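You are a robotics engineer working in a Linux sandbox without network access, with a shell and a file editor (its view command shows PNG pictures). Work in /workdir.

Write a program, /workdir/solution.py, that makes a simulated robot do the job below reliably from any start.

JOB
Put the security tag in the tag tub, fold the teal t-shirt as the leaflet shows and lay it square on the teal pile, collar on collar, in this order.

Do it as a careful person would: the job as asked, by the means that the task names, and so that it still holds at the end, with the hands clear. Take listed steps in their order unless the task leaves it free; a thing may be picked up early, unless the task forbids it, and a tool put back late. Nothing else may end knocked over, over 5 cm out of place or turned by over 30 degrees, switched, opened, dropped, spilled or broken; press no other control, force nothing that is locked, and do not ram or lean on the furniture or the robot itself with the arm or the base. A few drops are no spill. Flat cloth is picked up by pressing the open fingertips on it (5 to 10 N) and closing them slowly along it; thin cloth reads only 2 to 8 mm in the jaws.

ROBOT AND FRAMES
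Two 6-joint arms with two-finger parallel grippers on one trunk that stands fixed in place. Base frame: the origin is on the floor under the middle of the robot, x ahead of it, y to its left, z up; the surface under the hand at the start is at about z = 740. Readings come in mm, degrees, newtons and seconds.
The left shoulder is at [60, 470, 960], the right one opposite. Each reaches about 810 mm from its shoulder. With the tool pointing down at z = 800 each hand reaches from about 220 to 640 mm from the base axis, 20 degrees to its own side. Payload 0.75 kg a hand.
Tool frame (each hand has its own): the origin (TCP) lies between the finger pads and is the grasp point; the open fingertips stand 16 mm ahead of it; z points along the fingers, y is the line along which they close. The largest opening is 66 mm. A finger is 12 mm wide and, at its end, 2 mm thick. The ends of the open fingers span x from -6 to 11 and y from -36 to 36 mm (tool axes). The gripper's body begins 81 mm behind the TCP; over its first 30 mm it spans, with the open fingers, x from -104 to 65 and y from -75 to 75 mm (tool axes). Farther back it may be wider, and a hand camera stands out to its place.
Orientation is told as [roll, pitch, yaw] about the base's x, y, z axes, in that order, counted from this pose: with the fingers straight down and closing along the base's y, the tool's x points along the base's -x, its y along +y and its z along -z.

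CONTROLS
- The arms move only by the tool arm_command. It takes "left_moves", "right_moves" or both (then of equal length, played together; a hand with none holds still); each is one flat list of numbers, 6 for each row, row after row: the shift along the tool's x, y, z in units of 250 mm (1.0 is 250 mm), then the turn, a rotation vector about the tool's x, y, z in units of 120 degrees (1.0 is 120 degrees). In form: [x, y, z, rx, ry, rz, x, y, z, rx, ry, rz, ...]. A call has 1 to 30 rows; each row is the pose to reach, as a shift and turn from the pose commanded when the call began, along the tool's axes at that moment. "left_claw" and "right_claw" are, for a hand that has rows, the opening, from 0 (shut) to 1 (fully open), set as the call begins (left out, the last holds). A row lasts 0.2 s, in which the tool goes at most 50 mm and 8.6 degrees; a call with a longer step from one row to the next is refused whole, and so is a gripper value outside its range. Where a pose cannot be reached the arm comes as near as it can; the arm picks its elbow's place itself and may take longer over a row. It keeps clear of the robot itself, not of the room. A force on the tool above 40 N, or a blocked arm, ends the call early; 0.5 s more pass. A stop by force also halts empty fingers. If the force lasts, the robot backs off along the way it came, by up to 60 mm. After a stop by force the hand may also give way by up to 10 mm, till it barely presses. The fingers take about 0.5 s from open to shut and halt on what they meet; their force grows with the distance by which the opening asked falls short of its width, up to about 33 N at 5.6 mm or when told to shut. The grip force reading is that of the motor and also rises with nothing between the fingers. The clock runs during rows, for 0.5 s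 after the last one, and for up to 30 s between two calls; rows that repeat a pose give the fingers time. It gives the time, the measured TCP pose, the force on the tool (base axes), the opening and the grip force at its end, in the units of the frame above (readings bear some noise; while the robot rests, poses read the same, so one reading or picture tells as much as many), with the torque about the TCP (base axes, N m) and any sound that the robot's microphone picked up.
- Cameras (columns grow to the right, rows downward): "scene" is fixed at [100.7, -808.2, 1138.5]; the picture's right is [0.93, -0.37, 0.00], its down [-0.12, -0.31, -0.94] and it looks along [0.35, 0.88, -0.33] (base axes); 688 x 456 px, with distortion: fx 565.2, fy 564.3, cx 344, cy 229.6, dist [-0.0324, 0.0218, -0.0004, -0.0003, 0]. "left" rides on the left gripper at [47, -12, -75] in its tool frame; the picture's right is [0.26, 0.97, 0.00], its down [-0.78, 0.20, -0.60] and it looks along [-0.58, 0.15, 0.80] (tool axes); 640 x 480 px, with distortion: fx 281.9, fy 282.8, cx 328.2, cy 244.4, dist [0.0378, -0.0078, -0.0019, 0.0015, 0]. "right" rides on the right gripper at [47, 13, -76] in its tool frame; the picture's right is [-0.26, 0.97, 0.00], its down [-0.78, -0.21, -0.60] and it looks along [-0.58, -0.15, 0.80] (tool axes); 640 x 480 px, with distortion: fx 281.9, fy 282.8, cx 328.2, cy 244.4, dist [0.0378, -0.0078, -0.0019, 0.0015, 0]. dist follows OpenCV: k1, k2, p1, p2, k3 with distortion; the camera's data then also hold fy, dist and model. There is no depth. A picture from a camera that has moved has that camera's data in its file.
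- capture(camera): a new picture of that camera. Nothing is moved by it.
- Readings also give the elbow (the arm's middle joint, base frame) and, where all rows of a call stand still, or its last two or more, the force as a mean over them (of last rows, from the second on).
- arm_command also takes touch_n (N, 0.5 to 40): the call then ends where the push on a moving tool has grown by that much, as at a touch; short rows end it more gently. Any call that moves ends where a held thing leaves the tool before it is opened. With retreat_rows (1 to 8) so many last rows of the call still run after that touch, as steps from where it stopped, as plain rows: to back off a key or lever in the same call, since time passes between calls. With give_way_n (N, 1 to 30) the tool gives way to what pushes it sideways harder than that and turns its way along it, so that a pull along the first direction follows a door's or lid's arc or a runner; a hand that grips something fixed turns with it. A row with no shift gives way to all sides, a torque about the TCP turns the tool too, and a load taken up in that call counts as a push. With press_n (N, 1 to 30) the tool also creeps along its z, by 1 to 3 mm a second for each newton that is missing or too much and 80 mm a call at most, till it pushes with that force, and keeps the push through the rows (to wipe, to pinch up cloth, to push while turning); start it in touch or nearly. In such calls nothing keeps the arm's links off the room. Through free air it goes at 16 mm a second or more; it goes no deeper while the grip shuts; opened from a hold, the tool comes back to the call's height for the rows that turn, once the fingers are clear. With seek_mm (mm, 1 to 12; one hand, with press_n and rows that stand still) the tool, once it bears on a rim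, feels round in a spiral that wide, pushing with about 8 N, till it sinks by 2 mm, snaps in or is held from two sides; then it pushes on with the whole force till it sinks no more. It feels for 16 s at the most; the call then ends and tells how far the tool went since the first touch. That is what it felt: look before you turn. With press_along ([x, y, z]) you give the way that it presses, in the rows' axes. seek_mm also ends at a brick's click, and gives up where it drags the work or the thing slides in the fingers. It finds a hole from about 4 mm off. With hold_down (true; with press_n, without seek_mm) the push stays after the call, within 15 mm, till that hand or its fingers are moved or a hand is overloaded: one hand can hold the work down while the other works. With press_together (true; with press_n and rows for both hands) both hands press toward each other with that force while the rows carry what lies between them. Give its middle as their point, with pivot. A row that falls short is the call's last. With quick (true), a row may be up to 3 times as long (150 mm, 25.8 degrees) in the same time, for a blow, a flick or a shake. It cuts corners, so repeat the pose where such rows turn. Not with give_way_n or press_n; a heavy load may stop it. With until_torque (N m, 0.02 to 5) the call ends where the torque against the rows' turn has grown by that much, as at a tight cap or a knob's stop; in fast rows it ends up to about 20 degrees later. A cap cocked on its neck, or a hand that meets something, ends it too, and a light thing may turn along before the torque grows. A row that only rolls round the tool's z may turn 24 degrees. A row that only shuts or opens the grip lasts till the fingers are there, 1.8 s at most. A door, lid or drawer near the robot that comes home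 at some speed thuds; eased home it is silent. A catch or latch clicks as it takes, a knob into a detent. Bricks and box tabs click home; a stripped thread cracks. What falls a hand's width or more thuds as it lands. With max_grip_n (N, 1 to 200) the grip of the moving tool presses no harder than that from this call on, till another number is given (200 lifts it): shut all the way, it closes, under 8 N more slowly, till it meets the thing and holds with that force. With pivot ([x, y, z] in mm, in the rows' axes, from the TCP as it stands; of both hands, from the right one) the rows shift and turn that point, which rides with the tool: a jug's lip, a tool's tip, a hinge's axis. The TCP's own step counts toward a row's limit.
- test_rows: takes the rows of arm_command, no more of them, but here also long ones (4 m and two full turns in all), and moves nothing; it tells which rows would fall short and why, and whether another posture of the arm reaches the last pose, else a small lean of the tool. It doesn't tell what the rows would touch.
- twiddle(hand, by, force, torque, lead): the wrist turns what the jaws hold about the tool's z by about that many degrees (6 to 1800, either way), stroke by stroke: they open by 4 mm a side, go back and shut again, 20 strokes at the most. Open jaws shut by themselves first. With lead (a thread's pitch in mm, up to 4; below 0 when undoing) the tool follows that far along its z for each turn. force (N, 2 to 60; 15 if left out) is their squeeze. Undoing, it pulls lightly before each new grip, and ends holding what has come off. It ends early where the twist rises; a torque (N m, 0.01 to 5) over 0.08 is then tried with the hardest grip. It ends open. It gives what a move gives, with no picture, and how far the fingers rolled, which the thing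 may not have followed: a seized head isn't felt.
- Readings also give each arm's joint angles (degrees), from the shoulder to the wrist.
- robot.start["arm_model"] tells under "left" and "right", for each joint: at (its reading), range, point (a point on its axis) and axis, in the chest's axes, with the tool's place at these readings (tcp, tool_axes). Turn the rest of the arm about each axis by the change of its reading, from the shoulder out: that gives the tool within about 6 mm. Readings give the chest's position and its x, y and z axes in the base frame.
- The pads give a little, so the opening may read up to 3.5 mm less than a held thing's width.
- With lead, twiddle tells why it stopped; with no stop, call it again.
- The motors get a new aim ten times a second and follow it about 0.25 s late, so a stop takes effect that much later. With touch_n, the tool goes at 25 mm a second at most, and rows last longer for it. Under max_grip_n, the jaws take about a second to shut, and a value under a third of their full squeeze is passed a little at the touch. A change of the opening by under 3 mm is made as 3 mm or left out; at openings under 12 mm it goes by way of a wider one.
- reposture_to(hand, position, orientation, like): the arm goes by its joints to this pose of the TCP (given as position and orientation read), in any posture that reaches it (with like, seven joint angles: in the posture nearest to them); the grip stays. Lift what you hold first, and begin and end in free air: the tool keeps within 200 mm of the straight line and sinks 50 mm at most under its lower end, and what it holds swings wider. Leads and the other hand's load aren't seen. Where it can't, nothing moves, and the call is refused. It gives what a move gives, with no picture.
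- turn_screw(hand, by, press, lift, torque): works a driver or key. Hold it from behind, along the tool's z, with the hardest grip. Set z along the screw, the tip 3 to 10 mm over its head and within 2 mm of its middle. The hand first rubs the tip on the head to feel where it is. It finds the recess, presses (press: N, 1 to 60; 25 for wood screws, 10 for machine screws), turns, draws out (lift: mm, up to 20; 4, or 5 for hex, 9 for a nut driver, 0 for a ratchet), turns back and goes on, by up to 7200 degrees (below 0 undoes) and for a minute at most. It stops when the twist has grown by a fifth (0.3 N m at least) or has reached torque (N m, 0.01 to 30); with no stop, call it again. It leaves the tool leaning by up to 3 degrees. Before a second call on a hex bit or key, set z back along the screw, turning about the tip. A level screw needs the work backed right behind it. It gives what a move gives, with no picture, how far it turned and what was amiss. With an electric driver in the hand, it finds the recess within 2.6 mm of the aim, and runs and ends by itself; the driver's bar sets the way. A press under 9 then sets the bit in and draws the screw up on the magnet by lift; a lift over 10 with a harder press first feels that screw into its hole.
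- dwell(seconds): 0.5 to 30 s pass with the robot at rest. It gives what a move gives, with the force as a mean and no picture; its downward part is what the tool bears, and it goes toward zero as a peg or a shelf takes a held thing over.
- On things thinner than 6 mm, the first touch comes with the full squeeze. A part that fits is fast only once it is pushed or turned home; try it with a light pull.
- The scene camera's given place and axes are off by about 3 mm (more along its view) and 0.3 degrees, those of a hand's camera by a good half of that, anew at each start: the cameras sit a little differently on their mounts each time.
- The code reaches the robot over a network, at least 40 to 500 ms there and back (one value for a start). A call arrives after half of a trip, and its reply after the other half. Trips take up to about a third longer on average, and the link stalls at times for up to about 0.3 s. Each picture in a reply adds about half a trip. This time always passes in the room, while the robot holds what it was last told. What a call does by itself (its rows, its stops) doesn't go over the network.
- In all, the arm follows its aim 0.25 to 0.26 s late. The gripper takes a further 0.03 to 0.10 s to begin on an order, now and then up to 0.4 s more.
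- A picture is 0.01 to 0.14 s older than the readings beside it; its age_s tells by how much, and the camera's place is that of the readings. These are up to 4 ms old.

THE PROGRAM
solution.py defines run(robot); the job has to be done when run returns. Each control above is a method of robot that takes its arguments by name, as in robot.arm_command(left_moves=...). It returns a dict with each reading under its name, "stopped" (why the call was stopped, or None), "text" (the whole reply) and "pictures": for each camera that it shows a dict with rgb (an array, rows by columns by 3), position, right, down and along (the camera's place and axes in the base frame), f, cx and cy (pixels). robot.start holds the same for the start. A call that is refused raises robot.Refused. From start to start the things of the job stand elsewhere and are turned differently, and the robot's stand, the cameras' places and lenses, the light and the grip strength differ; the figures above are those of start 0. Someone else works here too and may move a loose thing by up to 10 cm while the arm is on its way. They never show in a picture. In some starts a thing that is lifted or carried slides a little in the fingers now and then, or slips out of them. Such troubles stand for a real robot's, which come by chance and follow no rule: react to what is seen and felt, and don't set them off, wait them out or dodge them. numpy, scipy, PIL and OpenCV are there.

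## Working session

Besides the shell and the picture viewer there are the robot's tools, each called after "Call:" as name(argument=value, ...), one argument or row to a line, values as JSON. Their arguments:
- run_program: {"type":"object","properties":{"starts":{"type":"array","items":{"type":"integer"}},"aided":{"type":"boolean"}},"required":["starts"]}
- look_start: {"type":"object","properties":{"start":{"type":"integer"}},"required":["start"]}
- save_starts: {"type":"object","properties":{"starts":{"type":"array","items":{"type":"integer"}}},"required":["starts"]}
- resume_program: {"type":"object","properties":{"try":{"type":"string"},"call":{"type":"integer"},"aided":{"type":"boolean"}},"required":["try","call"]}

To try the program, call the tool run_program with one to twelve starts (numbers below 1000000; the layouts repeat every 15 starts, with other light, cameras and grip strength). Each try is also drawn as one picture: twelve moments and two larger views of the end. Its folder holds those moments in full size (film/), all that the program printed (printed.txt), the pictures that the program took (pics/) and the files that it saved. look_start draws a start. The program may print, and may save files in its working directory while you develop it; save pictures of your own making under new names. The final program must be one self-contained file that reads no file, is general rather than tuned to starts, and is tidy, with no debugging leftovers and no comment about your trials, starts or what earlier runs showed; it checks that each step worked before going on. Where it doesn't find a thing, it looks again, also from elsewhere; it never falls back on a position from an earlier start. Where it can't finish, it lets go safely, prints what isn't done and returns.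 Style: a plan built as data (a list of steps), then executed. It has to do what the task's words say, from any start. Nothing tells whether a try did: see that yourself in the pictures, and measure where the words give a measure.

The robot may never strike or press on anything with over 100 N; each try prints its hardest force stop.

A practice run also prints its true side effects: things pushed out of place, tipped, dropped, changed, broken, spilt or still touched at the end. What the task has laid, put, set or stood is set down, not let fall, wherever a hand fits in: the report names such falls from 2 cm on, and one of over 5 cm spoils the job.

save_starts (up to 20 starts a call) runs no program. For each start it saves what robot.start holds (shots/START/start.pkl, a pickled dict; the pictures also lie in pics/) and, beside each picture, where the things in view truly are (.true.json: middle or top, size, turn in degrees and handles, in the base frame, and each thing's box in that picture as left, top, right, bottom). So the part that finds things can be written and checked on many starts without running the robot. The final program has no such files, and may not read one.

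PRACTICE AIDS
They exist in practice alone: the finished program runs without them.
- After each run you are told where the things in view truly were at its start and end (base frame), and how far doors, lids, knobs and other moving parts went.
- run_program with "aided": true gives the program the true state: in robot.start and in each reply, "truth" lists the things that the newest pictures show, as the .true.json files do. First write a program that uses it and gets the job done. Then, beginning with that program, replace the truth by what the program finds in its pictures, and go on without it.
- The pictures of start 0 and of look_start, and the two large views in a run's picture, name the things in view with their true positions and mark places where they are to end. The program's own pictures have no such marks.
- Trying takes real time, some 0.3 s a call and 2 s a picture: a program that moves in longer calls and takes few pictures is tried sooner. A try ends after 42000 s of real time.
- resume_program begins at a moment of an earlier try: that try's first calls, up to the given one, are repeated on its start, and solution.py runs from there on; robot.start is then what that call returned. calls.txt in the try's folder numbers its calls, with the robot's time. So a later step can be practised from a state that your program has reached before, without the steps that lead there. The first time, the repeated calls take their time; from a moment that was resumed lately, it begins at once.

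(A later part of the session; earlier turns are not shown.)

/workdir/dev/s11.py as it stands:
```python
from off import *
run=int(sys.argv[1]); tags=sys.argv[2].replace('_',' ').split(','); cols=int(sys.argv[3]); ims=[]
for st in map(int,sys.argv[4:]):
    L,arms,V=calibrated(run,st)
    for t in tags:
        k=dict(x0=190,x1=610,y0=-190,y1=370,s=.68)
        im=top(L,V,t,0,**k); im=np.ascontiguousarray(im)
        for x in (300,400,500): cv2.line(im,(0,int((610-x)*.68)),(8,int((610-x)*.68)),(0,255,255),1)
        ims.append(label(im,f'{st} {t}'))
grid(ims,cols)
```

Call:
run_program(
  starts=[17,19,24,20,22,27,15,16,18,21,23,25],
  aided=true,
)

```text
start 17: the program ran to its end; ended at 326 s after 187 calls; force stops 0; side effects: none; picture: runs/029_start17/film.png
truly, at the start (base frame, mm): security tag middle [474.0, 412.0, 751.0], turned 11.0 degrees; tag tub top [327.0, -330.0, 744.0], turned -95.0 degrees; teal t-shirt middle [499.0, 60.0, 744.0], its own corners (two of the hem, then the upper outer ends) [[305.0, 239.0, 746.0], [592.0, 73.0, 747.0], [595.0, -205.0, 742.0], [559.0, 296.0, 741.0]], the middle of its top edge [664.0, 52.0, 742.0], 75% lying open; tag tub middle [327.0, -330.0, 760.0], turned -95.0 degrees; folded teal t-shirt middle [515.0, -421.0, 792.0], turned -88.0 degrees; folded teal t-shirt middle [522.0, -413.0, 771.0], turned -87.0 degrees
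truly, at the end (base frame, mm): security tag middle [322.0, -332.0, 755.0], turned 42.0 degrees; tag tub top [327.0, -330.0, 744.0], turned -95.0 degrees; teal t-shirt middle [506.0, -421.0, 815.0], its own corners (two of the hem, then the upper outer ends) [[569.0, -382.0, 812.0], [574.0, -455.0, 811.0], [554.0, -491.0, 815.0], [589.0, -431.0, 811.0]], the middle of its top edge [627.0, -432.0, 803.0], 29% lying open; folded teal t-shirt middle [513.0, -421.0, 792.0], turned -90.0 degrees; folded teal t-shirt middle [521.0, -421.0, 771.0], turned -89.0 degrees; folded teal t-shirt middle [518.0, -423.0, 750.0], turned -91.0 degrees; tag tub middle [327.0, -330.0, 760.0], turned -95.0 degrees
draw the folded shirt aside: a move ended early: a pose is out of reach
draw the folded shirt aside: the folded shirt has not come along
Done.

start 19: the program ran to its end; ended at 268 s after 156 calls; force stops 0; side effects: none; picture: runs/029_start19/film.png
truly, at the start (base frame, mm): security tag middle [333.0, 396.0, 751.0], turned -28.0 degrees; tag tub top [350.0, -366.0, 744.0], turned -90.0 degrees; teal t-shirt middle [464.0, 99.0, 744.0], its own corners (two of the hem, then the upper outer ends) [[240.0, 238.0, 746.0], [554.0, 129.0, 747.0], [609.0, -143.0, 743.0], [479.0, 343.0, 741.0]], the middle of its top edge [628.0, 122.0, 742.0], 75% lying open; tag tub middle [350.0, -366.0, 760.0], turned -90.0 degrees
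truly, at the end (base frame, mm): security tag middle [347.0, -369.0, 755.0], turned 45.0 degrees; tag tub top [350.0, -366.0, 744.0], turned -90.0 degrees; teal t-shirt middle [565.0, -361.0, 816.0], its own corners (two of the hem, then the upper outer ends) [[621.0, -321.0, 811.0], [643.0, -370.0, 813.0], [633.0, -441.0, 818.0], [586.0, -322.0, 817.0]], the middle of its top edge [675.0, -329.0, 801.0], 28% lying open; folded teal t-shirt middle [564.0, -359.0, 792.0], turned -76.0 degrees; folded teal t-shirt middle [568.0, -353.0, 771.0], turned -74.0 degrees; folded teal t-shirt middle [564.0, -353.0, 750.0], turned -76.0 degrees; tag tub middle [350.0, -366.0, 760.0], turned -90.0 degrees
Done.

start 24: the program ran to its end; ended at 197 s after 107 calls; force stops 1, the hardest at 40 N; side effects: none; picture: runs/029_start24/film.png
truly, at the start (base frame, mm): security tag middle [346.0, 301.0, 751.0], turned -79.0 degrees; tag tub top [260.0, -351.0, 744.0], turned -85.0 degrees; teal t-shirt middle [431.0, 35.0, 744.0], its own corners (two of the hem, then the upper outer ends) [[229.0, 204.0, 746.0], [524.0, 52.0, 747.0], [540.0, -226.0, 743.0], [481.0, 274.0, 741.0]], the middle of its top edge [597.0, 34.0, 742.0], 75% lying open; folded teal t-shirt middle [468.0, -371.0, 792.0], turned -71.0 degrees; folded teal t-shirt middle [472.0, -365.0, 771.0], turned -70.0 degrees; tag tub middle [260.0, -351.0, 760.0], turned -85.0 degrees; folded teal t-shirt middle [469.0, -371.0, 750.0], turned -73.0 degrees; folding leaflet middle [708.0, 44.0, 873.0], turned -89.0 degrees
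truly, at the end (base frame, mm): security tag middle [253.0, -349.0, 755.0], turned -44.0 degrees; teal t-shirt middle [373.0, 9.0, 754.0], its own corners (two of the hem, then the upper outer ends) [[338.0, 67.0, 750.0], [433.0, 96.0, 747.0], [349.0, 32.0, 750.0], [414.0, 36.0, 759.0]], the middle of its top edge [367.0, 130.0, 742.0], 28% lying open; folding leaflet middle [708.0, 44.0, 873.0], turned -89.0 degrees; tag tub middle [260.0, -351.0, 760.0], turned -85.0 degrees; folded teal t-shirt middle [468.0, -371.0, 792.0], turned -71.0 degrees; folded teal t-shirt middle [472.0, -365.0, 771.0], turned -70.0 degrees
fold hem and collar together, face up: the right hand cannot reach [429. 128. 772.]
draw the folded shirt aside: a move ended early: stopped in row 17 (left hand): the force on the tool passed its limit at 40 N (the readings are from after the stop) (hand on the other arm); the commanded pose is now the measured one
draw the folded shirt aside: a move ended early: a pose is out of reach
draw the folded shirt aside: a move ended early: a pose is out of reach
Not done: draw the folded shirt aside; slide the pile within reach of both hands; lay the shirt on the pile; pat it square.

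start 20: the program ran to its end; ended at 344 s after 161 calls; force stops 0; side effects: none; picture: runs/029_start20/film.png
truly, at the start (base frame, mm): security tag middle [388.0, 349.0, 751.0], turned -172.0 degrees; tag tub top [242.0, -412.0, 744.0], turned -84.0 degrees; teal t-shirt middle [414.0, 80.0, 744.0], its own corners (two of the hem, then the upper outer ends) [[212.0, 250.0, 746.0], [506.0, 97.0, 747.0], [522.0, -181.0, 743.0], [463.0, 318.0, 741.0]], the middle of its top edge [579.0, 79.0, 742.0], 75% lying open; folded teal t-shirt middle [447.0, -402.0, 792.0], turned -76.0 degrees; folded teal t-shirt middle [452.0, -393.0, 771.0], turned -75.0 degrees; folded teal t-shirt middle [449.0, -399.0, 750.0], turned -77.0 degrees; tag tub middle [242.0, -412.0, 760.0], turned -84.0 degrees; folding leaflet middle [738.0, -92.0, 873.0], turned -89.0 degrees
truly, at the end (base frame, mm): security tag middle [242.0, -414.0, 755.0], turned 144.0 degrees; tag tub top [242.0, -412.0, 744.0], turned -84.0 degrees; teal t-shirt middle [450.0, -406.0, 815.0], its own corners (two of the hem, then the upper outer ends) [[500.0, -364.0, 820.0], [531.0, -467.0, 811.0], [524.0, -480.0, 813.0], [498.0, -417.0, 815.0]], the middle of its top edge [563.0, -368.0, 800.0], 31% lying open; folded teal t-shirt middle [449.0, -403.0, 792.0], turned -80.0 degrees; folded teal t-shirt middle [454.0, -395.0, 771.0], turned -78.0 degrees; folded teal t-shirt middle [450.0, -397.0, 750.0], turned -80.0 degrees; tag tub middle [242.0, -412.0, 760.0], turned -84.0 degrees
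Done.

start 22: the program ran to its end; ended at 318 s after 170 calls; force stops 0; side effects: none; picture: runs/029_start22/film.png
truly, at the start (base frame, mm): security tag middle [335.0, 352.0, 751.0], turned 105.0 degrees; tag tub top [326.0, -330.0, 744.0], turned -89.0 degrees; teal t-shirt middle [489.0, 132.0, 744.0], its own corners (two of the hem, then the upper outer ends) [[277.0, 289.0, 746.0], [581.0, 155.0, 747.0], [613.0, -121.0, 742.0], [524.0, 374.0, 741.0]], the middle of its top edge [654.0, 142.0, 742.0], 75% lying open; tag tub middle [326.0, -330.0, 760.0], turned -89.0 degrees; folded teal t-shirt middle [558.0, -319.0, 792.0], turned -107.0 degrees
truly, at the end (base frame, mm): security tag middle [323.0, -333.0, 755.0], turned 138.0 degrees; tag tub top [325.0, -331.0, 744.0], turned -89.0 degrees; teal t-shirt middle [556.0, -328.0, 815.0], its own corners (two of the hem, then the upper outer ends) [[617.0, -314.0, 817.0], [627.0, -389.0, 809.0], [627.0, -330.0, 807.0], [576.0, -360.0, 817.0]], the middle of its top edge [667.0, -360.0, 804.0], 30% lying open; folded teal t-shirt middle [562.0, -329.0, 792.0], turned -105.0 degrees; folded teal t-shirt middle [568.0, -333.0, 771.0], turned -104.0 degrees; folded teal t-shirt middle [568.0, -327.0, 750.0], turned -101.0 degrees; tag tub middle [325.0, -331.0, 760.0], turned -89.0 degrees
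Done.

start 27: the program ran to its end; ended at 389 s after 175 calls; force stops 0; side effects: none; picture: runs/029_start27/film.png
truly, at the start (base frame, mm): security tag middle [410.0, 323.0, 751.0], turned 26.0 degrees; tag tub top [264.0, -344.0, 744.0], turned -95.0 degrees; teal t-shirt middle [431.0, 1.0, 744.0], its own corners (two of the hem, then the upper outer ends) [[221.0, 162.0, 745.0], [522.0, 23.0, 747.0], [551.0, -254.0, 743.0], [469.0, 242.0, 741.0]], the middle of its top edge [596.0, 8.0, 742.0], 75% lying open; tag tub middle [264.0, -344.0, 760.0], turned -95.0 degrees; folded teal t-shirt middle [482.0, -482.0, 792.0], turned -73.0 degrees; folded teal t-shirt middle [486.0, -475.0, 771.0], turned -72.0 degrees; folded teal t-shirt middle [483.0, -481.0, 750.0], turned -75.0 degrees; folding leaflet middle [805.0, -153.0, 873.0], turned -90.0 degrees
truly, at the end (base frame, mm): security tag middle [260.0, -347.0, 755.0], turned 43.0 degrees; tag tub top [264.0, -344.0, 744.0], turned -95.0 degrees; teal t-shirt middle [506.0, -481.0, 813.0], its own corners (two of the hem, then the upper outer ends) [[557.0, -435.0, 810.0], [591.0, -505.0, 810.0], [583.0, -473.0, 803.0], [564.0, -486.0, 817.0]], the middle of its top edge [612.0, -431.0, 803.0], 32% lying open; folded teal t-shirt middle [507.0, -474.0, 792.0], turned -72.0 degrees; folded teal t-shirt middle [510.0, -472.0, 771.0], turned -70.0 degrees; folded teal t-shirt middle [506.0, -472.0, 750.0], turned -72.0 degrees; tag tub middle [264.0, -344.0, 760.0], turned -95.0 degrees
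pat it square: the shirt juts out 18 mm over the pile
Not done: pat it square.

start 15: the program ran to its end; ended at 359 s after 189 calls; force stops 0; side effects: none; picture: runs/029_start15/film.png
truly, at the start (base frame, mm): security tag middle [411.0, 321.0, 751.0], turned -129.0 degrees; tag tub top [371.0, -289.0, 744.0], turned -61.0 degrees; teal t-shirt middle [501.0, 142.0, 744.0], its own corners (two of the hem, then the upper outer ends) [[294.0, 305.0, 745.0], [593.0, 162.0, 747.0], [618.0, -115.0, 743.0], [543.0, 382.0, 741.0]], the middle of its top edge [666.0, 147.0, 742.0], 75% lying open; tag tub middle [371.0, -289.0, 760.0], turned -61.0 degrees; folded teal t-shirt middle [610.0, -310.0, 792.0], turned -62.0 degrees; folded teal t-shirt middle [612.0, -308.0, 771.0], turned -61.0 degrees; folded teal t-shirt middle [611.0, -316.0, 750.0], turned -64.0 degrees
truly, at the end (base frame, mm): security tag middle [375.0, -290.0, 755.0], turned 167.0 degrees; teal t-shirt middle [598.0, -316.0, 817.0], its own corners (two of the hem, then the upper outer ends) [[655.0, -271.0, 811.0], [674.0, -312.0, 812.0], [659.0, -343.0, 813.0], [653.0, -287.0, 824.0]], the middle of its top edge [709.0, -273.0, 803.0], 30% lying open; folded teal t-shirt middle [601.0, -314.0, 792.0], turned -66.0 degrees; folded teal t-shirt middle [604.0, -316.0, 771.0], turned -63.0 degrees; folded teal t-shirt middle [602.0, -318.0, 750.0], turned -65.0 degrees; tag tub middle [371.0, -289.0, 760.0], turned -61.0 degrees
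fold hem and collar together, face up: the fingers missed the cloth
fold hem and collar together, face up: the folded shirt has not the right size
Done.

start 16: the program ran to its end; ended at 316 s after 163 calls; force stops 0; side effects: none; picture: runs/029_start16/film.png
truly, at the start (base frame, mm): security tag middle [270.0, 297.0, 751.0], turned 86.0 degrees; tag tub top [343.0, -331.0, 744.0], turned -99.0 degrees; teal t-shirt middle [430.0, 76.0, 744.0], its own corners (two of the hem, then the upper outer ends) [[225.0, 241.0, 746.0], [522.0, 95.0, 747.0], [544.0, -182.0, 743.0], [474.0, 316.0, 741.0]], the middle of its top edge [596.0, 79.0, 742.0], 75% lying open; tag tub middle [343.0, -331.0, 760.0], turned -99.0 degrees; folded teal t-shirt middle [566.0, -370.0, 792.0], turned -75.0 degrees; folded teal t-shirt middle [571.0, -362.0, 771.0], turned -74.0 degrees; folded teal t-shirt middle [568.0, -368.0, 750.0], turned -76.0 degrees
truly, at the end (base frame, mm): security tag middle [341.0, -329.0, 755.0], turned -145.0 degrees; tag tub top [343.0, -331.0, 744.0], turned -99.0 degrees; teal t-shirt middle [569.0, -372.0, 815.0], its own corners (two of the hem, then the upper outer ends) [[629.0, -329.0, 814.0], [653.0, -403.0, 810.0], [631.0, -425.0, 820.0], [652.0, -367.0, 814.0]], the middle of its top edge [682.0, -349.0, 803.0], 29% lying open; folded teal t-shirt middle [572.0, -371.0, 792.0], turned -79.0 degrees; folded teal t-shirt middle [577.0, -363.0, 771.0], turned -77.0 degrees; folded teal t-shirt middle [573.0, -363.0, 750.0], turned -78.0 degrees; tag tub middle [343.0, -331.0, 760.0], turned -99.0 degrees
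Done.

start 18: the program ran to its end; ended at 312 s after 170 calls; force stops 0; side effects: none; picture: runs/029_start18/film.png
truly, at the start (base frame, mm): security tag middle [327.0, 425.0, 751.0], turned 36.0 degrees; tag tub top [269.0, -329.0, 744.0], turned -92.0 degrees; teal t-shirt middle [442.0, 114.0, 744.0], its own corners (two of the hem, then the upper outer ends) [[229.0, 269.0, 746.0], [533.0, 138.0, 747.0], [569.0, -137.0, 743.0], [474.0, 356.0, 741.0]], the middle of its top edge [607.0, 126.0, 742.0], 75% lying open; tag tub middle [269.0, -329.0, 760.0], turned -92.0 degrees; folded teal t-shirt middle [500.0, -337.0, 792.0], turned -68.0 degrees; folded teal t-shirt middle [503.0, -334.0, 771.0], turned -67.0 degrees; folded teal t-shirt middle [501.0, -340.0, 750.0], turned -69.0 degrees
truly, at the end (base frame, mm): security tag middle [267.0, -330.0, 755.0], turned 45.0 degrees; teal t-shirt middle [502.0, -338.0, 816.0], its own corners (two of the hem, then the upper outer ends) [[549.0, -296.0, 812.0], [574.0, -349.0, 805.0], [575.0, -392.0, 821.0], [579.0, -327.0, 815.0]], the middle of its top edge [611.0, -301.0, 804.0], 28% lying open; folded teal t-shirt middle [505.0, -335.0, 792.0], turned -71.0 degrees; folded teal t-shirt middle [508.0, -332.0, 771.0], turned -69.0 degrees; folded teal t-shirt middle [505.0, -333.0, 750.0], turned -71.0 degrees; tag tub middle [269.0, -329.0, 760.0], turned -92.0 degrees
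Done.

start 21: the program ran to its end; ended at 279 s after 162 calls; force stops 0; side effects: none; picture: runs/029_start21/film.png
truly, at the start (base frame, mm): security tag middle [329.0, 346.0, 751.0], turned -100.0 degrees; tag tub top [282.0, -323.0, 744.0], turned -103.0 degrees; teal t-shirt middle [478.0, 105.0, 744.0], its own corners (two of the hem, then the upper outer ends) [[244.0, 227.0, 746.0], [564.0, 141.0, 747.0], [640.0, -126.0, 743.0], [474.0, 349.0, 741.0]], the middle of its top edge [639.0, 140.0, 742.0], 75% lying open; tag tub middle [282.0, -323.0, 760.0], turned -103.0 degrees; folded teal t-shirt middle [491.0, -322.0, 792.0], turned -93.0 degrees; folded teal t-shirt middle [497.0, -318.0, 771.0], turned -92.0 degrees
truly, at the end (base frame, mm): security tag middle [277.0, -325.0, 755.0], turned 33.0 degrees; tag tub top [282.0, -323.0, 744.0], turned -103.0 degrees; teal t-shirt middle [483.0, -322.0, 815.0], its own corners (two of the hem, then the upper outer ends) [[554.0, -321.0, 823.0], [544.0, -379.0, 816.0], [539.0, -356.0, 808.0], [505.0, -357.0, 825.0]], the middle of its top edge [604.0, -318.0, 801.0], 29% lying open; folded teal t-shirt middle [487.0, -324.0, 792.0], turned -97.0 degrees; folded teal t-shirt middle [492.0, -326.0, 771.0], turned -95.0 degrees; folded teal t-shirt middle [489.0, -328.0, 750.0], turned -96.0 degrees; tag tub middle [282.0, -323.0, 760.0], turned -103.0 degrees
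Done.

start 23: the program ran to its end; ended at 308 s after 163 calls; force stops 0; side effects: none; picture: runs/029_start23/film.png
truly, at the start (base frame, mm): security tag middle [323.0, 376.0, 751.0], turned -35.0 degrees; tag tub top [300.0, -336.0, 744.0], turned -99.0 degrees; teal t-shirt middle [462.0, 107.0, 744.0], its own corners (two of the hem, then the upper outer ends) [[244.0, 255.0, 745.0], [553.0, 133.0, 747.0], [597.0, -141.0, 743.0], [487.0, 349.0, 741.0]], the middle of its top edge [627.0, 123.0, 742.0], 75% lying open; tag tub middle [300.0, -336.0, 760.0], turned -99.0 degrees
truly, at the end (base frame, mm): security tag middle [293.0, -341.0, 755.0], turned 34.0 degrees; tag tub top [300.0, -336.0, 744.0], turned -99.0 degrees; teal t-shirt middle [527.0, -302.0, 816.0], its own corners (two of the hem, then the upper outer ends) [[597.0, -270.0, 818.0], [603.0, -343.0, 815.0], [559.0, -352.0, 811.0], [576.0, -267.0, 811.0]], the middle of its top edge [642.0, -300.0, 804.0], 28% lying open; folded teal t-shirt middle [536.0, -307.0, 792.0], turned -93.0 degrees; folded teal t-shirt middle [541.0, -305.0, 771.0], turned -91.0 degrees; folded teal t-shirt middle [538.0, -302.0, 750.0], turned -90.0 degrees; tag tub middle [300.0, -336.0, 760.0], turned -99.0 degrees
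Done.

start 25: the program ran to its end; ended at 355 s after 185 calls; force stops 0; side effects: none; picture: runs/029_start25/film.png
truly, at the start (base frame, mm): security tag middle [419.0, 319.0, 751.0], turned -7.0 degrees; tag tub top [305.0, -334.0, 744.0], turned -117.0 degrees; teal t-shirt middle [434.0, -29.0, 744.0], its own corners (two of the hem, then the upper outer ends) [[224.0, 129.0, 746.0], [526.0, -6.0, 747.0], [557.0, -283.0, 743.0], [470.0, 212.0, 741.0]], the middle of its top edge [600.0, -20.0, 742.0], 75% lying open; tag tub middle [305.0, -334.0, 760.0], turned -117.0 degrees
truly, at the end (base frame, mm): security tag middle [301.0, -333.0, 755.0], turned 17.0 degrees; teal t-shirt middle [518.0, -466.0, 815.0], its own corners (two of the hem, then the upper outer ends) [[580.0, -447.0, 813.0], [590.0, -512.0, 810.0], [588.0, -482.0, 803.0], [550.0, -499.0, 820.0]], the middle of its top edge [637.0, -471.0, 804.0], 30% lying open; folded teal t-shirt middle [527.0, -466.0, 792.0], turned -98.0 degrees; folded teal t-shirt middle [532.0, -471.0, 771.0], turned -98.0 degrees; folded teal t-shirt middle [528.0, -472.0, 750.0], turned -99.0 degrees; tag tub middle [305.0, -334.0, 760.0], turned -117.0 degrees
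put the security tag in the tub: the fingers missed the tag
put the security tag in the tub: the tag is not in the tub
Done.
```

```bash
cd /workdir/dev; python3 s16.py ov_laid 7 29:17 29:19 29:20 29:22 29:27 29:15 29:16 29:18 29:21 29:23 29:25; for s in 17 19 20 22 27 15 16 18 21 23 25; do echo -n "$s: "; grep overhang ../runs/029_start$s/notes.txt | awk '{printf "%.0f ", $2}'; echo; done
```

```text
17 ov laid [-107  -87] [106 -94] [103 107] [-110   87] neck [113. -11.] W 201 top 32.0 pile [ 438 -104   29] low [ 1. -6.  0.]
17 ov laid [-107  -87] [105 -93] [102 104] [-109   89] neck [114. -12.] W 197 top 32.0 pile [ 438 -104   29] low [ 1. -6.  0.]
19 ov laid [-103  -74] [117 -84] [106  92] [-102   81] neck [115.   2.] W 176 top 36.0 pile [449 -98  35] low [-5. -4.  0.]
20 ov laid [-95 -90] [119 -98] [108 103] [-104   94] neck [117.  12.] W 201 top 34.0 pile [ 415 -101    5] low [1. 2. 0.]
20 ov laid [-95 -90] [118 -96] [104 103] [-104   94] neck [118.  13.] W 199 top 34.0 pile [ 415 -101    5] low [1. 2. 0.]
22 ov laid [-105  -85] [ 100 -114] [98 98] [-109   94] neck [109.  -4.] W 212 top 36.0 pile [512 -96  42] low [-2. -5. -1.]
22 ov laid [-105  -85] [  98 -113] [100  90] [-109   95] neck [109.  -5.] W 209 top 36.0 pile [511 -95  43] low [-2. -6. -2.]
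27 ov laid [-100  -95] [ 107 -120] [ 96 105] [-109   91] neck [113.   6.] W 225 top 34.0 pile [ 429 -103    8] low [ 1.  4. -1.]
27 ov laid [-100  -95] [ 103 -118] [98 94] [-110   91] neck [112.   5.] W 213 top 34.0 pile [ 429 -103    8] low [ 1.  4. -1.]
27 ov laid [-100  -95] [ 100 -119] [97 93] [-110   91] neck [112.   6.] W 213 top 34.0 pile [ 429 -103    8] low [ 1.  4. -1.]
27 ov laid [-99 -95] [ 101 -118] [96 96] [-110   91] neck [113.   7.] W 214 top 34.0 pile [ 429 -103    8] low [ 1.  4. -1.]
15 ov laid [-102  -87] [111 -91] [ 88 112] [-105   86] neck [114.  -7.] W 202 top 40.0 pile [493 -95  39] low [-5. -6.  0.]
15 ov laid [-102  -88] [113 -88] [ 90 104] [-105   86] neck [115.  -7.] W 192 top 40.0 pile [493 -96  38] low [-4. -6.  1.]
16 ov laid [-105  -90] [105 -96] [98 99] [-106   88] neck [111.  -2.] W 195 top 32.0 pile [441 -96  41] low [-6. -3.  0.]
16 ov laid [-105  -90] [103 -95] [99 98] [-105   89] neck [111.  -1.] W 193 top 36.0 pile [441 -96  41] low [-6. -3.  0.]
18 ov laid [-102  -90] [103 -99] [ 98 101] [-100   88] neck [111.  -5.] W 200 top 34.0 pile [ 416 -100   23] low [-2. -4.  0.]
18 ov laid [-100  -91] [106 -90] [97 94] [-103   87] neck [111.  -3.] W 185 top 34.0 pile [ 416 -100   22] low [-1. -4.  1.]
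21 ov laid [-102  -87] [113 -81] [ 96 105] [-104   84] neck [114.  19.] W 192 top 35.0 pile [435 -98  35] low [-3. -4.  0.]
21 ov laid [-102  -87] [114 -81] [ 96 100] [-104   84] neck [115.  18.] W 187 top 35.0 pile [435 -98  35] low [-3. -4.  0.]
23 ov laid [-103  -83] [104 -76] [97 97] [-112   80] neck [105.  11.] W 180 top 38.0 pile [468 -97  43] low [-3. -2.  0.]
25 ov laid [-111  -82] [ 103 -112] [ 86 107] [-118   81] neck [108.  12.] W 219 top 36.0 pile [445 -99  34] low [-4. -4.  0.]
25 ov laid [-110  -82] [ 103 -110] [ 84 103] [-118   81] neck [109.  11.] W 213 top 36.0 pile [444 -99  35] low [-3. -5. -1.]
17: 14 7 
19: 10 
20: 13 11 
22: 14 6 
27: 24 19 20 18 
15: 19 8 
16: 10 5 
18: 11 4 
21: 9 5 
23: 6 
25: 16 10 
```

View /workdir/dev/z.png

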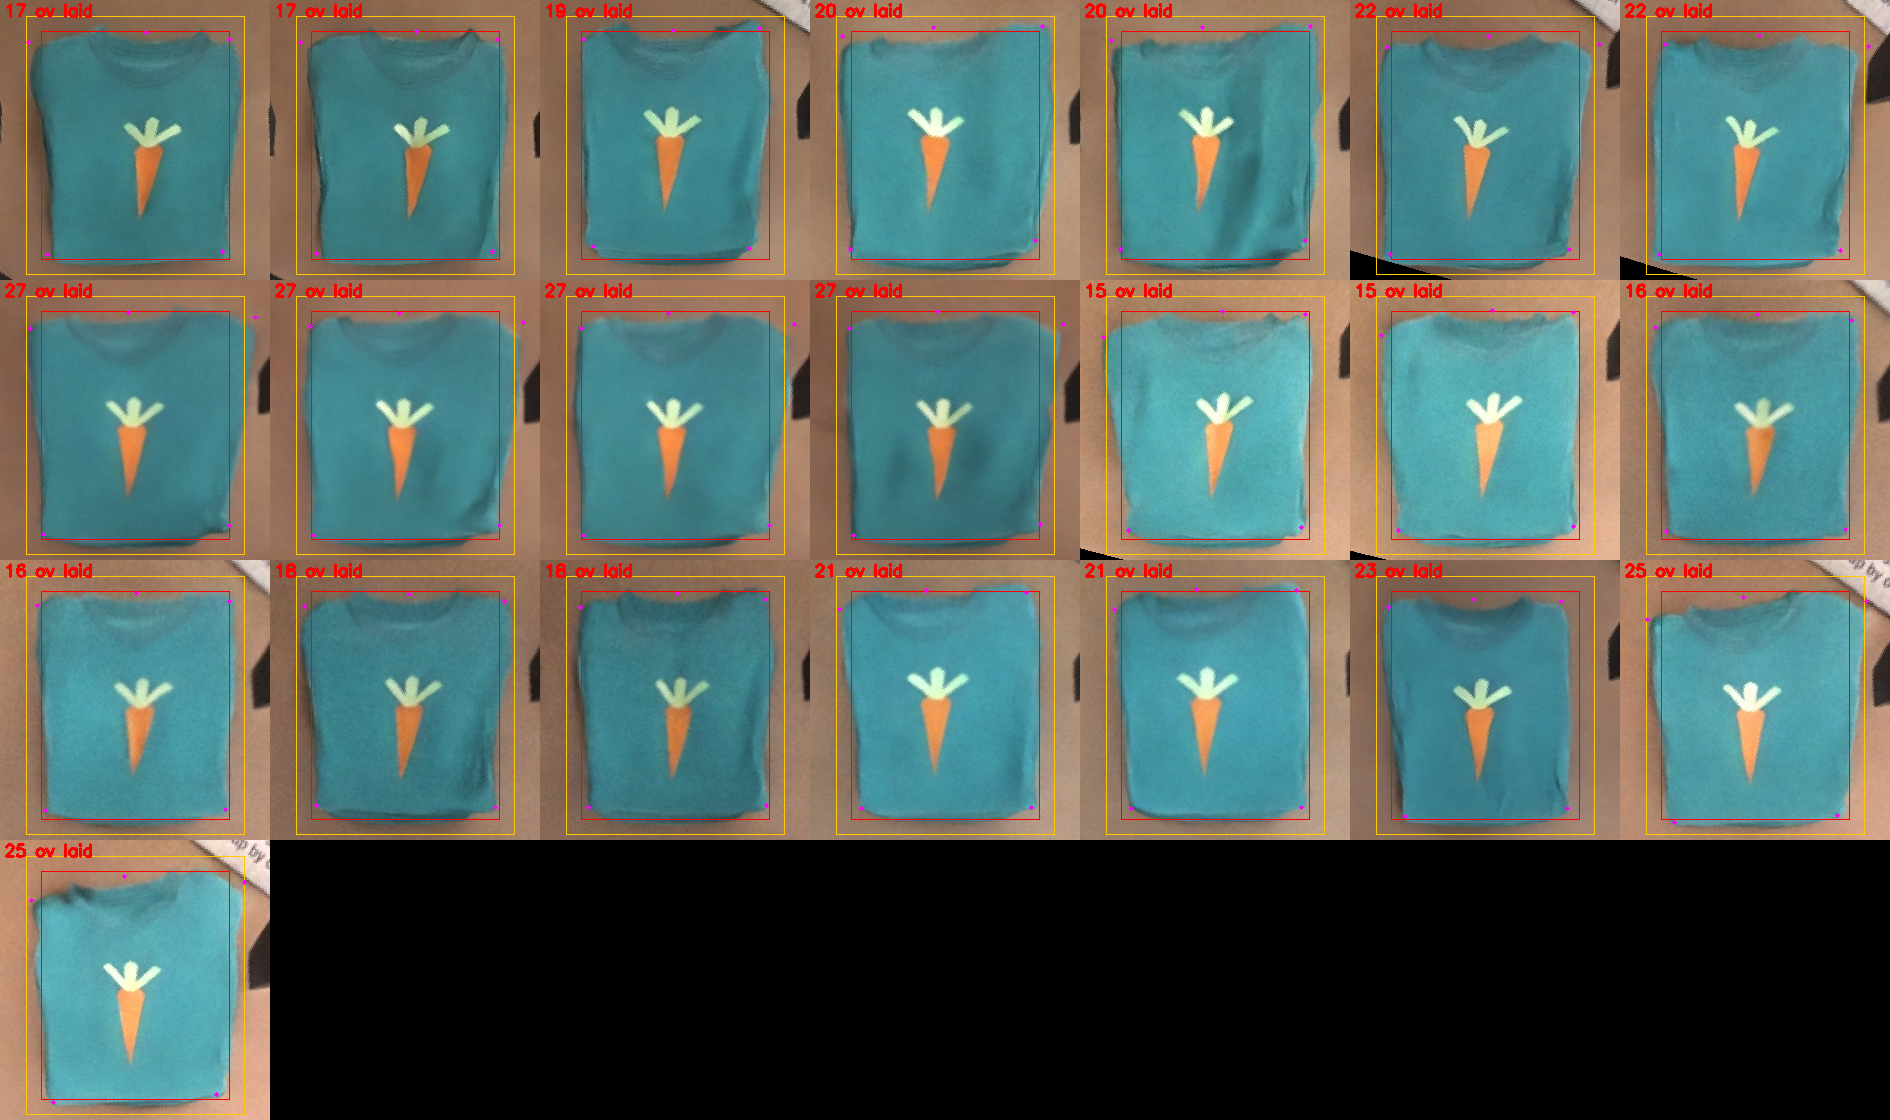

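```bash
cd /workdir/dev; python3 s11.py 29 ov_half,ov_strip,ov_packet 6 27 25 22 20 17 19 24 15; for s in 27 25 22 20 17 19 24 15; do echo == $s; grep -E "^   (half|strip|held|hem|packet)" ../runs/029_start$s/notes.txt | head -6| cut -c1-220; done
```

```text
== 27
   half [330.8  -9.3 -93.2] 134 near [94.5 78.5] tip [ -1.2 245.7] corner [-324.5  163. ]
   strip [355.  114.1 -95.3] 425.4191276379215 [183.7 172.8]
   held {'left': array([194.3, -61.1]), 'right': array([197.3,  70.2])} {'left': np.float64(-82.82844772187848), 'right': np.float64(86.25551225840545)}
   hem 89.89097286391038 160 -265.9296666646403 aside -6.71519424008909 end -121.92966666464028
   packet [342.4 -21.1  90.5] 226.06660859116636 [186.  191.9] 1056.0
   packet [432.3 158.5  26.1] 225.18906250062133 [184.4 187.6] 864.0
== 25
   half [337.8  -1.5 -90.9] 125 near [96.5 81.1] tip [ -1.4 242.5] corner [-329.7  158.5]
   strip [338.9 104.  -96. ] 423.46197207903447 [181.4 165.8]
   held {'left': array([194.6, -59.2]), 'right': array([203.2,  65.1])} {'left': np.float64(-81.00197371683045), 'right': np.float64(82.8324430092997)}
   hem 78.96476220957754 156 -275.92446670443496 aside 1.0330537824258244 end -135.92446670443496
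   packet [324.4 -34.3  87.5] 219.06519245574526 [179.5 181. ] 448.0
   packet [429.7 155.7  24. ] 213.83391951991285 [180.7 179.7] 688.0
== 22
   half [324.7  -6.4 -93.8] 124 near [96.  76.3] tip [ -4.9 243.6] corner [-328.1  158.4]
   strip [346.7 114.6 -94.9] 423.6015479643778 [180.8 177.7]
   held {'left': array([188.5, -67.5]), 'right': array([196.,  70.])} {'left': np.float64(-88.92918797843316), 'right': np.float64(87.32341410573807)}
   hem 84.62076594754993 172 -279.64189971672715 aside -12.521439177472203 end -123.64189971672718
   packet [324.7 -27.1  92.2] 218.14666050969402 [186.2 177.8] 624.0
   packet [434.7 160.2  25.1] 217.35483769126927 [187.2 177. ] 464.0
== 20
   half [329.5  -1.7 -90.3] 122 near [89.  83.3] tip [  0.2 243.4] corner [-332.1  158.5]
   strip [350.3 122.9 -92.3] 423.48820127251514 [190.2 173.5]
   held {'left': array([192.3, -64. ]), 'right': array([201.5,  69.4])} {'left': np.float64(-84.33004621519204), 'right': np.float64(84.79994836616645)}
   hem 82.96457002133448 164 -277.95482812050693 aside -9.379425448003985 end -129.95482812050696
   packet [339.3 -21.8  88.4] 232.1880180004291 [185.6 182.7] 512.0
   packet [433.6 158.4  30.1] 230.20363999850366 [182.4 184.8] 432.0
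== 17
   half [312.7 -15.1 -93.2] 142 near [84.9 71.9] tip [  2.9 243.9] corner [-332.8  163.2]
   strip [340.  109.3 -96.8] 425.019067262304 [171.6 168.1]
   held {'left': array([198. , -61.2]), 'right': array([191.6,  68.3])} {'left': np.float64(-81.99841318799977), 'right': np.float64(84.48937757790361)}
   hem 84.81594490677259 164 -273.97221454552533 aside -24.57106929633349 end -125.97221454552533
   packet [308.6 -13.9  86.9] 236.4117377603005 [144.5 174. ] 1088.0
   packet [317.5 -14.8  87.1] 238.19958760874044 [124.4 157.3] 960.0
== 19
   half [322.5  -8.3 -92.1] 119 near [99.4 71. ] tip [ -2.6 245.9] corner [-329.8  158.8]
   strip [342.6 114.1 -92. ] 423.27742588047494 [181.5 163.9]
   held {'left': array([196.2, -58.9]), 'right': array([202.6,  63.3])} {'left': np.float64(-79.20763543030169), 'right': np.float64(80.41620327830061)}
   hem 82.43822749716477 152 -268.94567725086426 aside -7.809203447520588 end -132.9456772508643
   packet [328.2 -29.5  91.4] 225.17435674203324 [180.3 182.3] 784.0
   packet [434.4 160.8  25.9] 227.7906454253863 [176.2 180.5] 688.0
== 24
   half [341.3 -32.  -86.6] 120 near [83.7 71.3] tip [ -6.  243.9] corner [-328.5  162.1]
   strip [352.   89.2 -87.9] 425.18483106907405 [181.  172.9]
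   held {'left': array([201.9, -60. ]), 'right': array([201.3,  64.4])} {'left': np.float64(-81.95258894515237), 'right': np.float64(82.23146573385944)}
   hem 26.60949337171718 108 -282.9747805810869 aside 12.317057663264322 end -190.97478058108692
   packet [366.3  14.2 -96.5] 226.2095294243997 [171.6 162.5] 960.0
== 15
   half [297.7 -13.9 -98.4] 148 near [95.1 77.8] tip [ -1.6 244.6] corner [-327.6  158.6]
   strip [ 325.4  104.3 -100.3] 424.69719332551836 [175.1 165.1]
   packet [ 326.    90.6 -100.1] 423.0545082611275 [176.2 165.6] 0.0
   strip [ 327.4   92.8 -100.1] 420.4922766017195 [178.9 167.3]
   held {'left': array([183.2, -65.4]), 'right': array([198.7,  65. ])} {'left': np.float64(-82.94872602417404), 'right': np.float64(81.52476969645491)}
   hem 88.95920462926881 176 -278.01019876176554 aside 14.300099011499867 end -114.01019876176554
```

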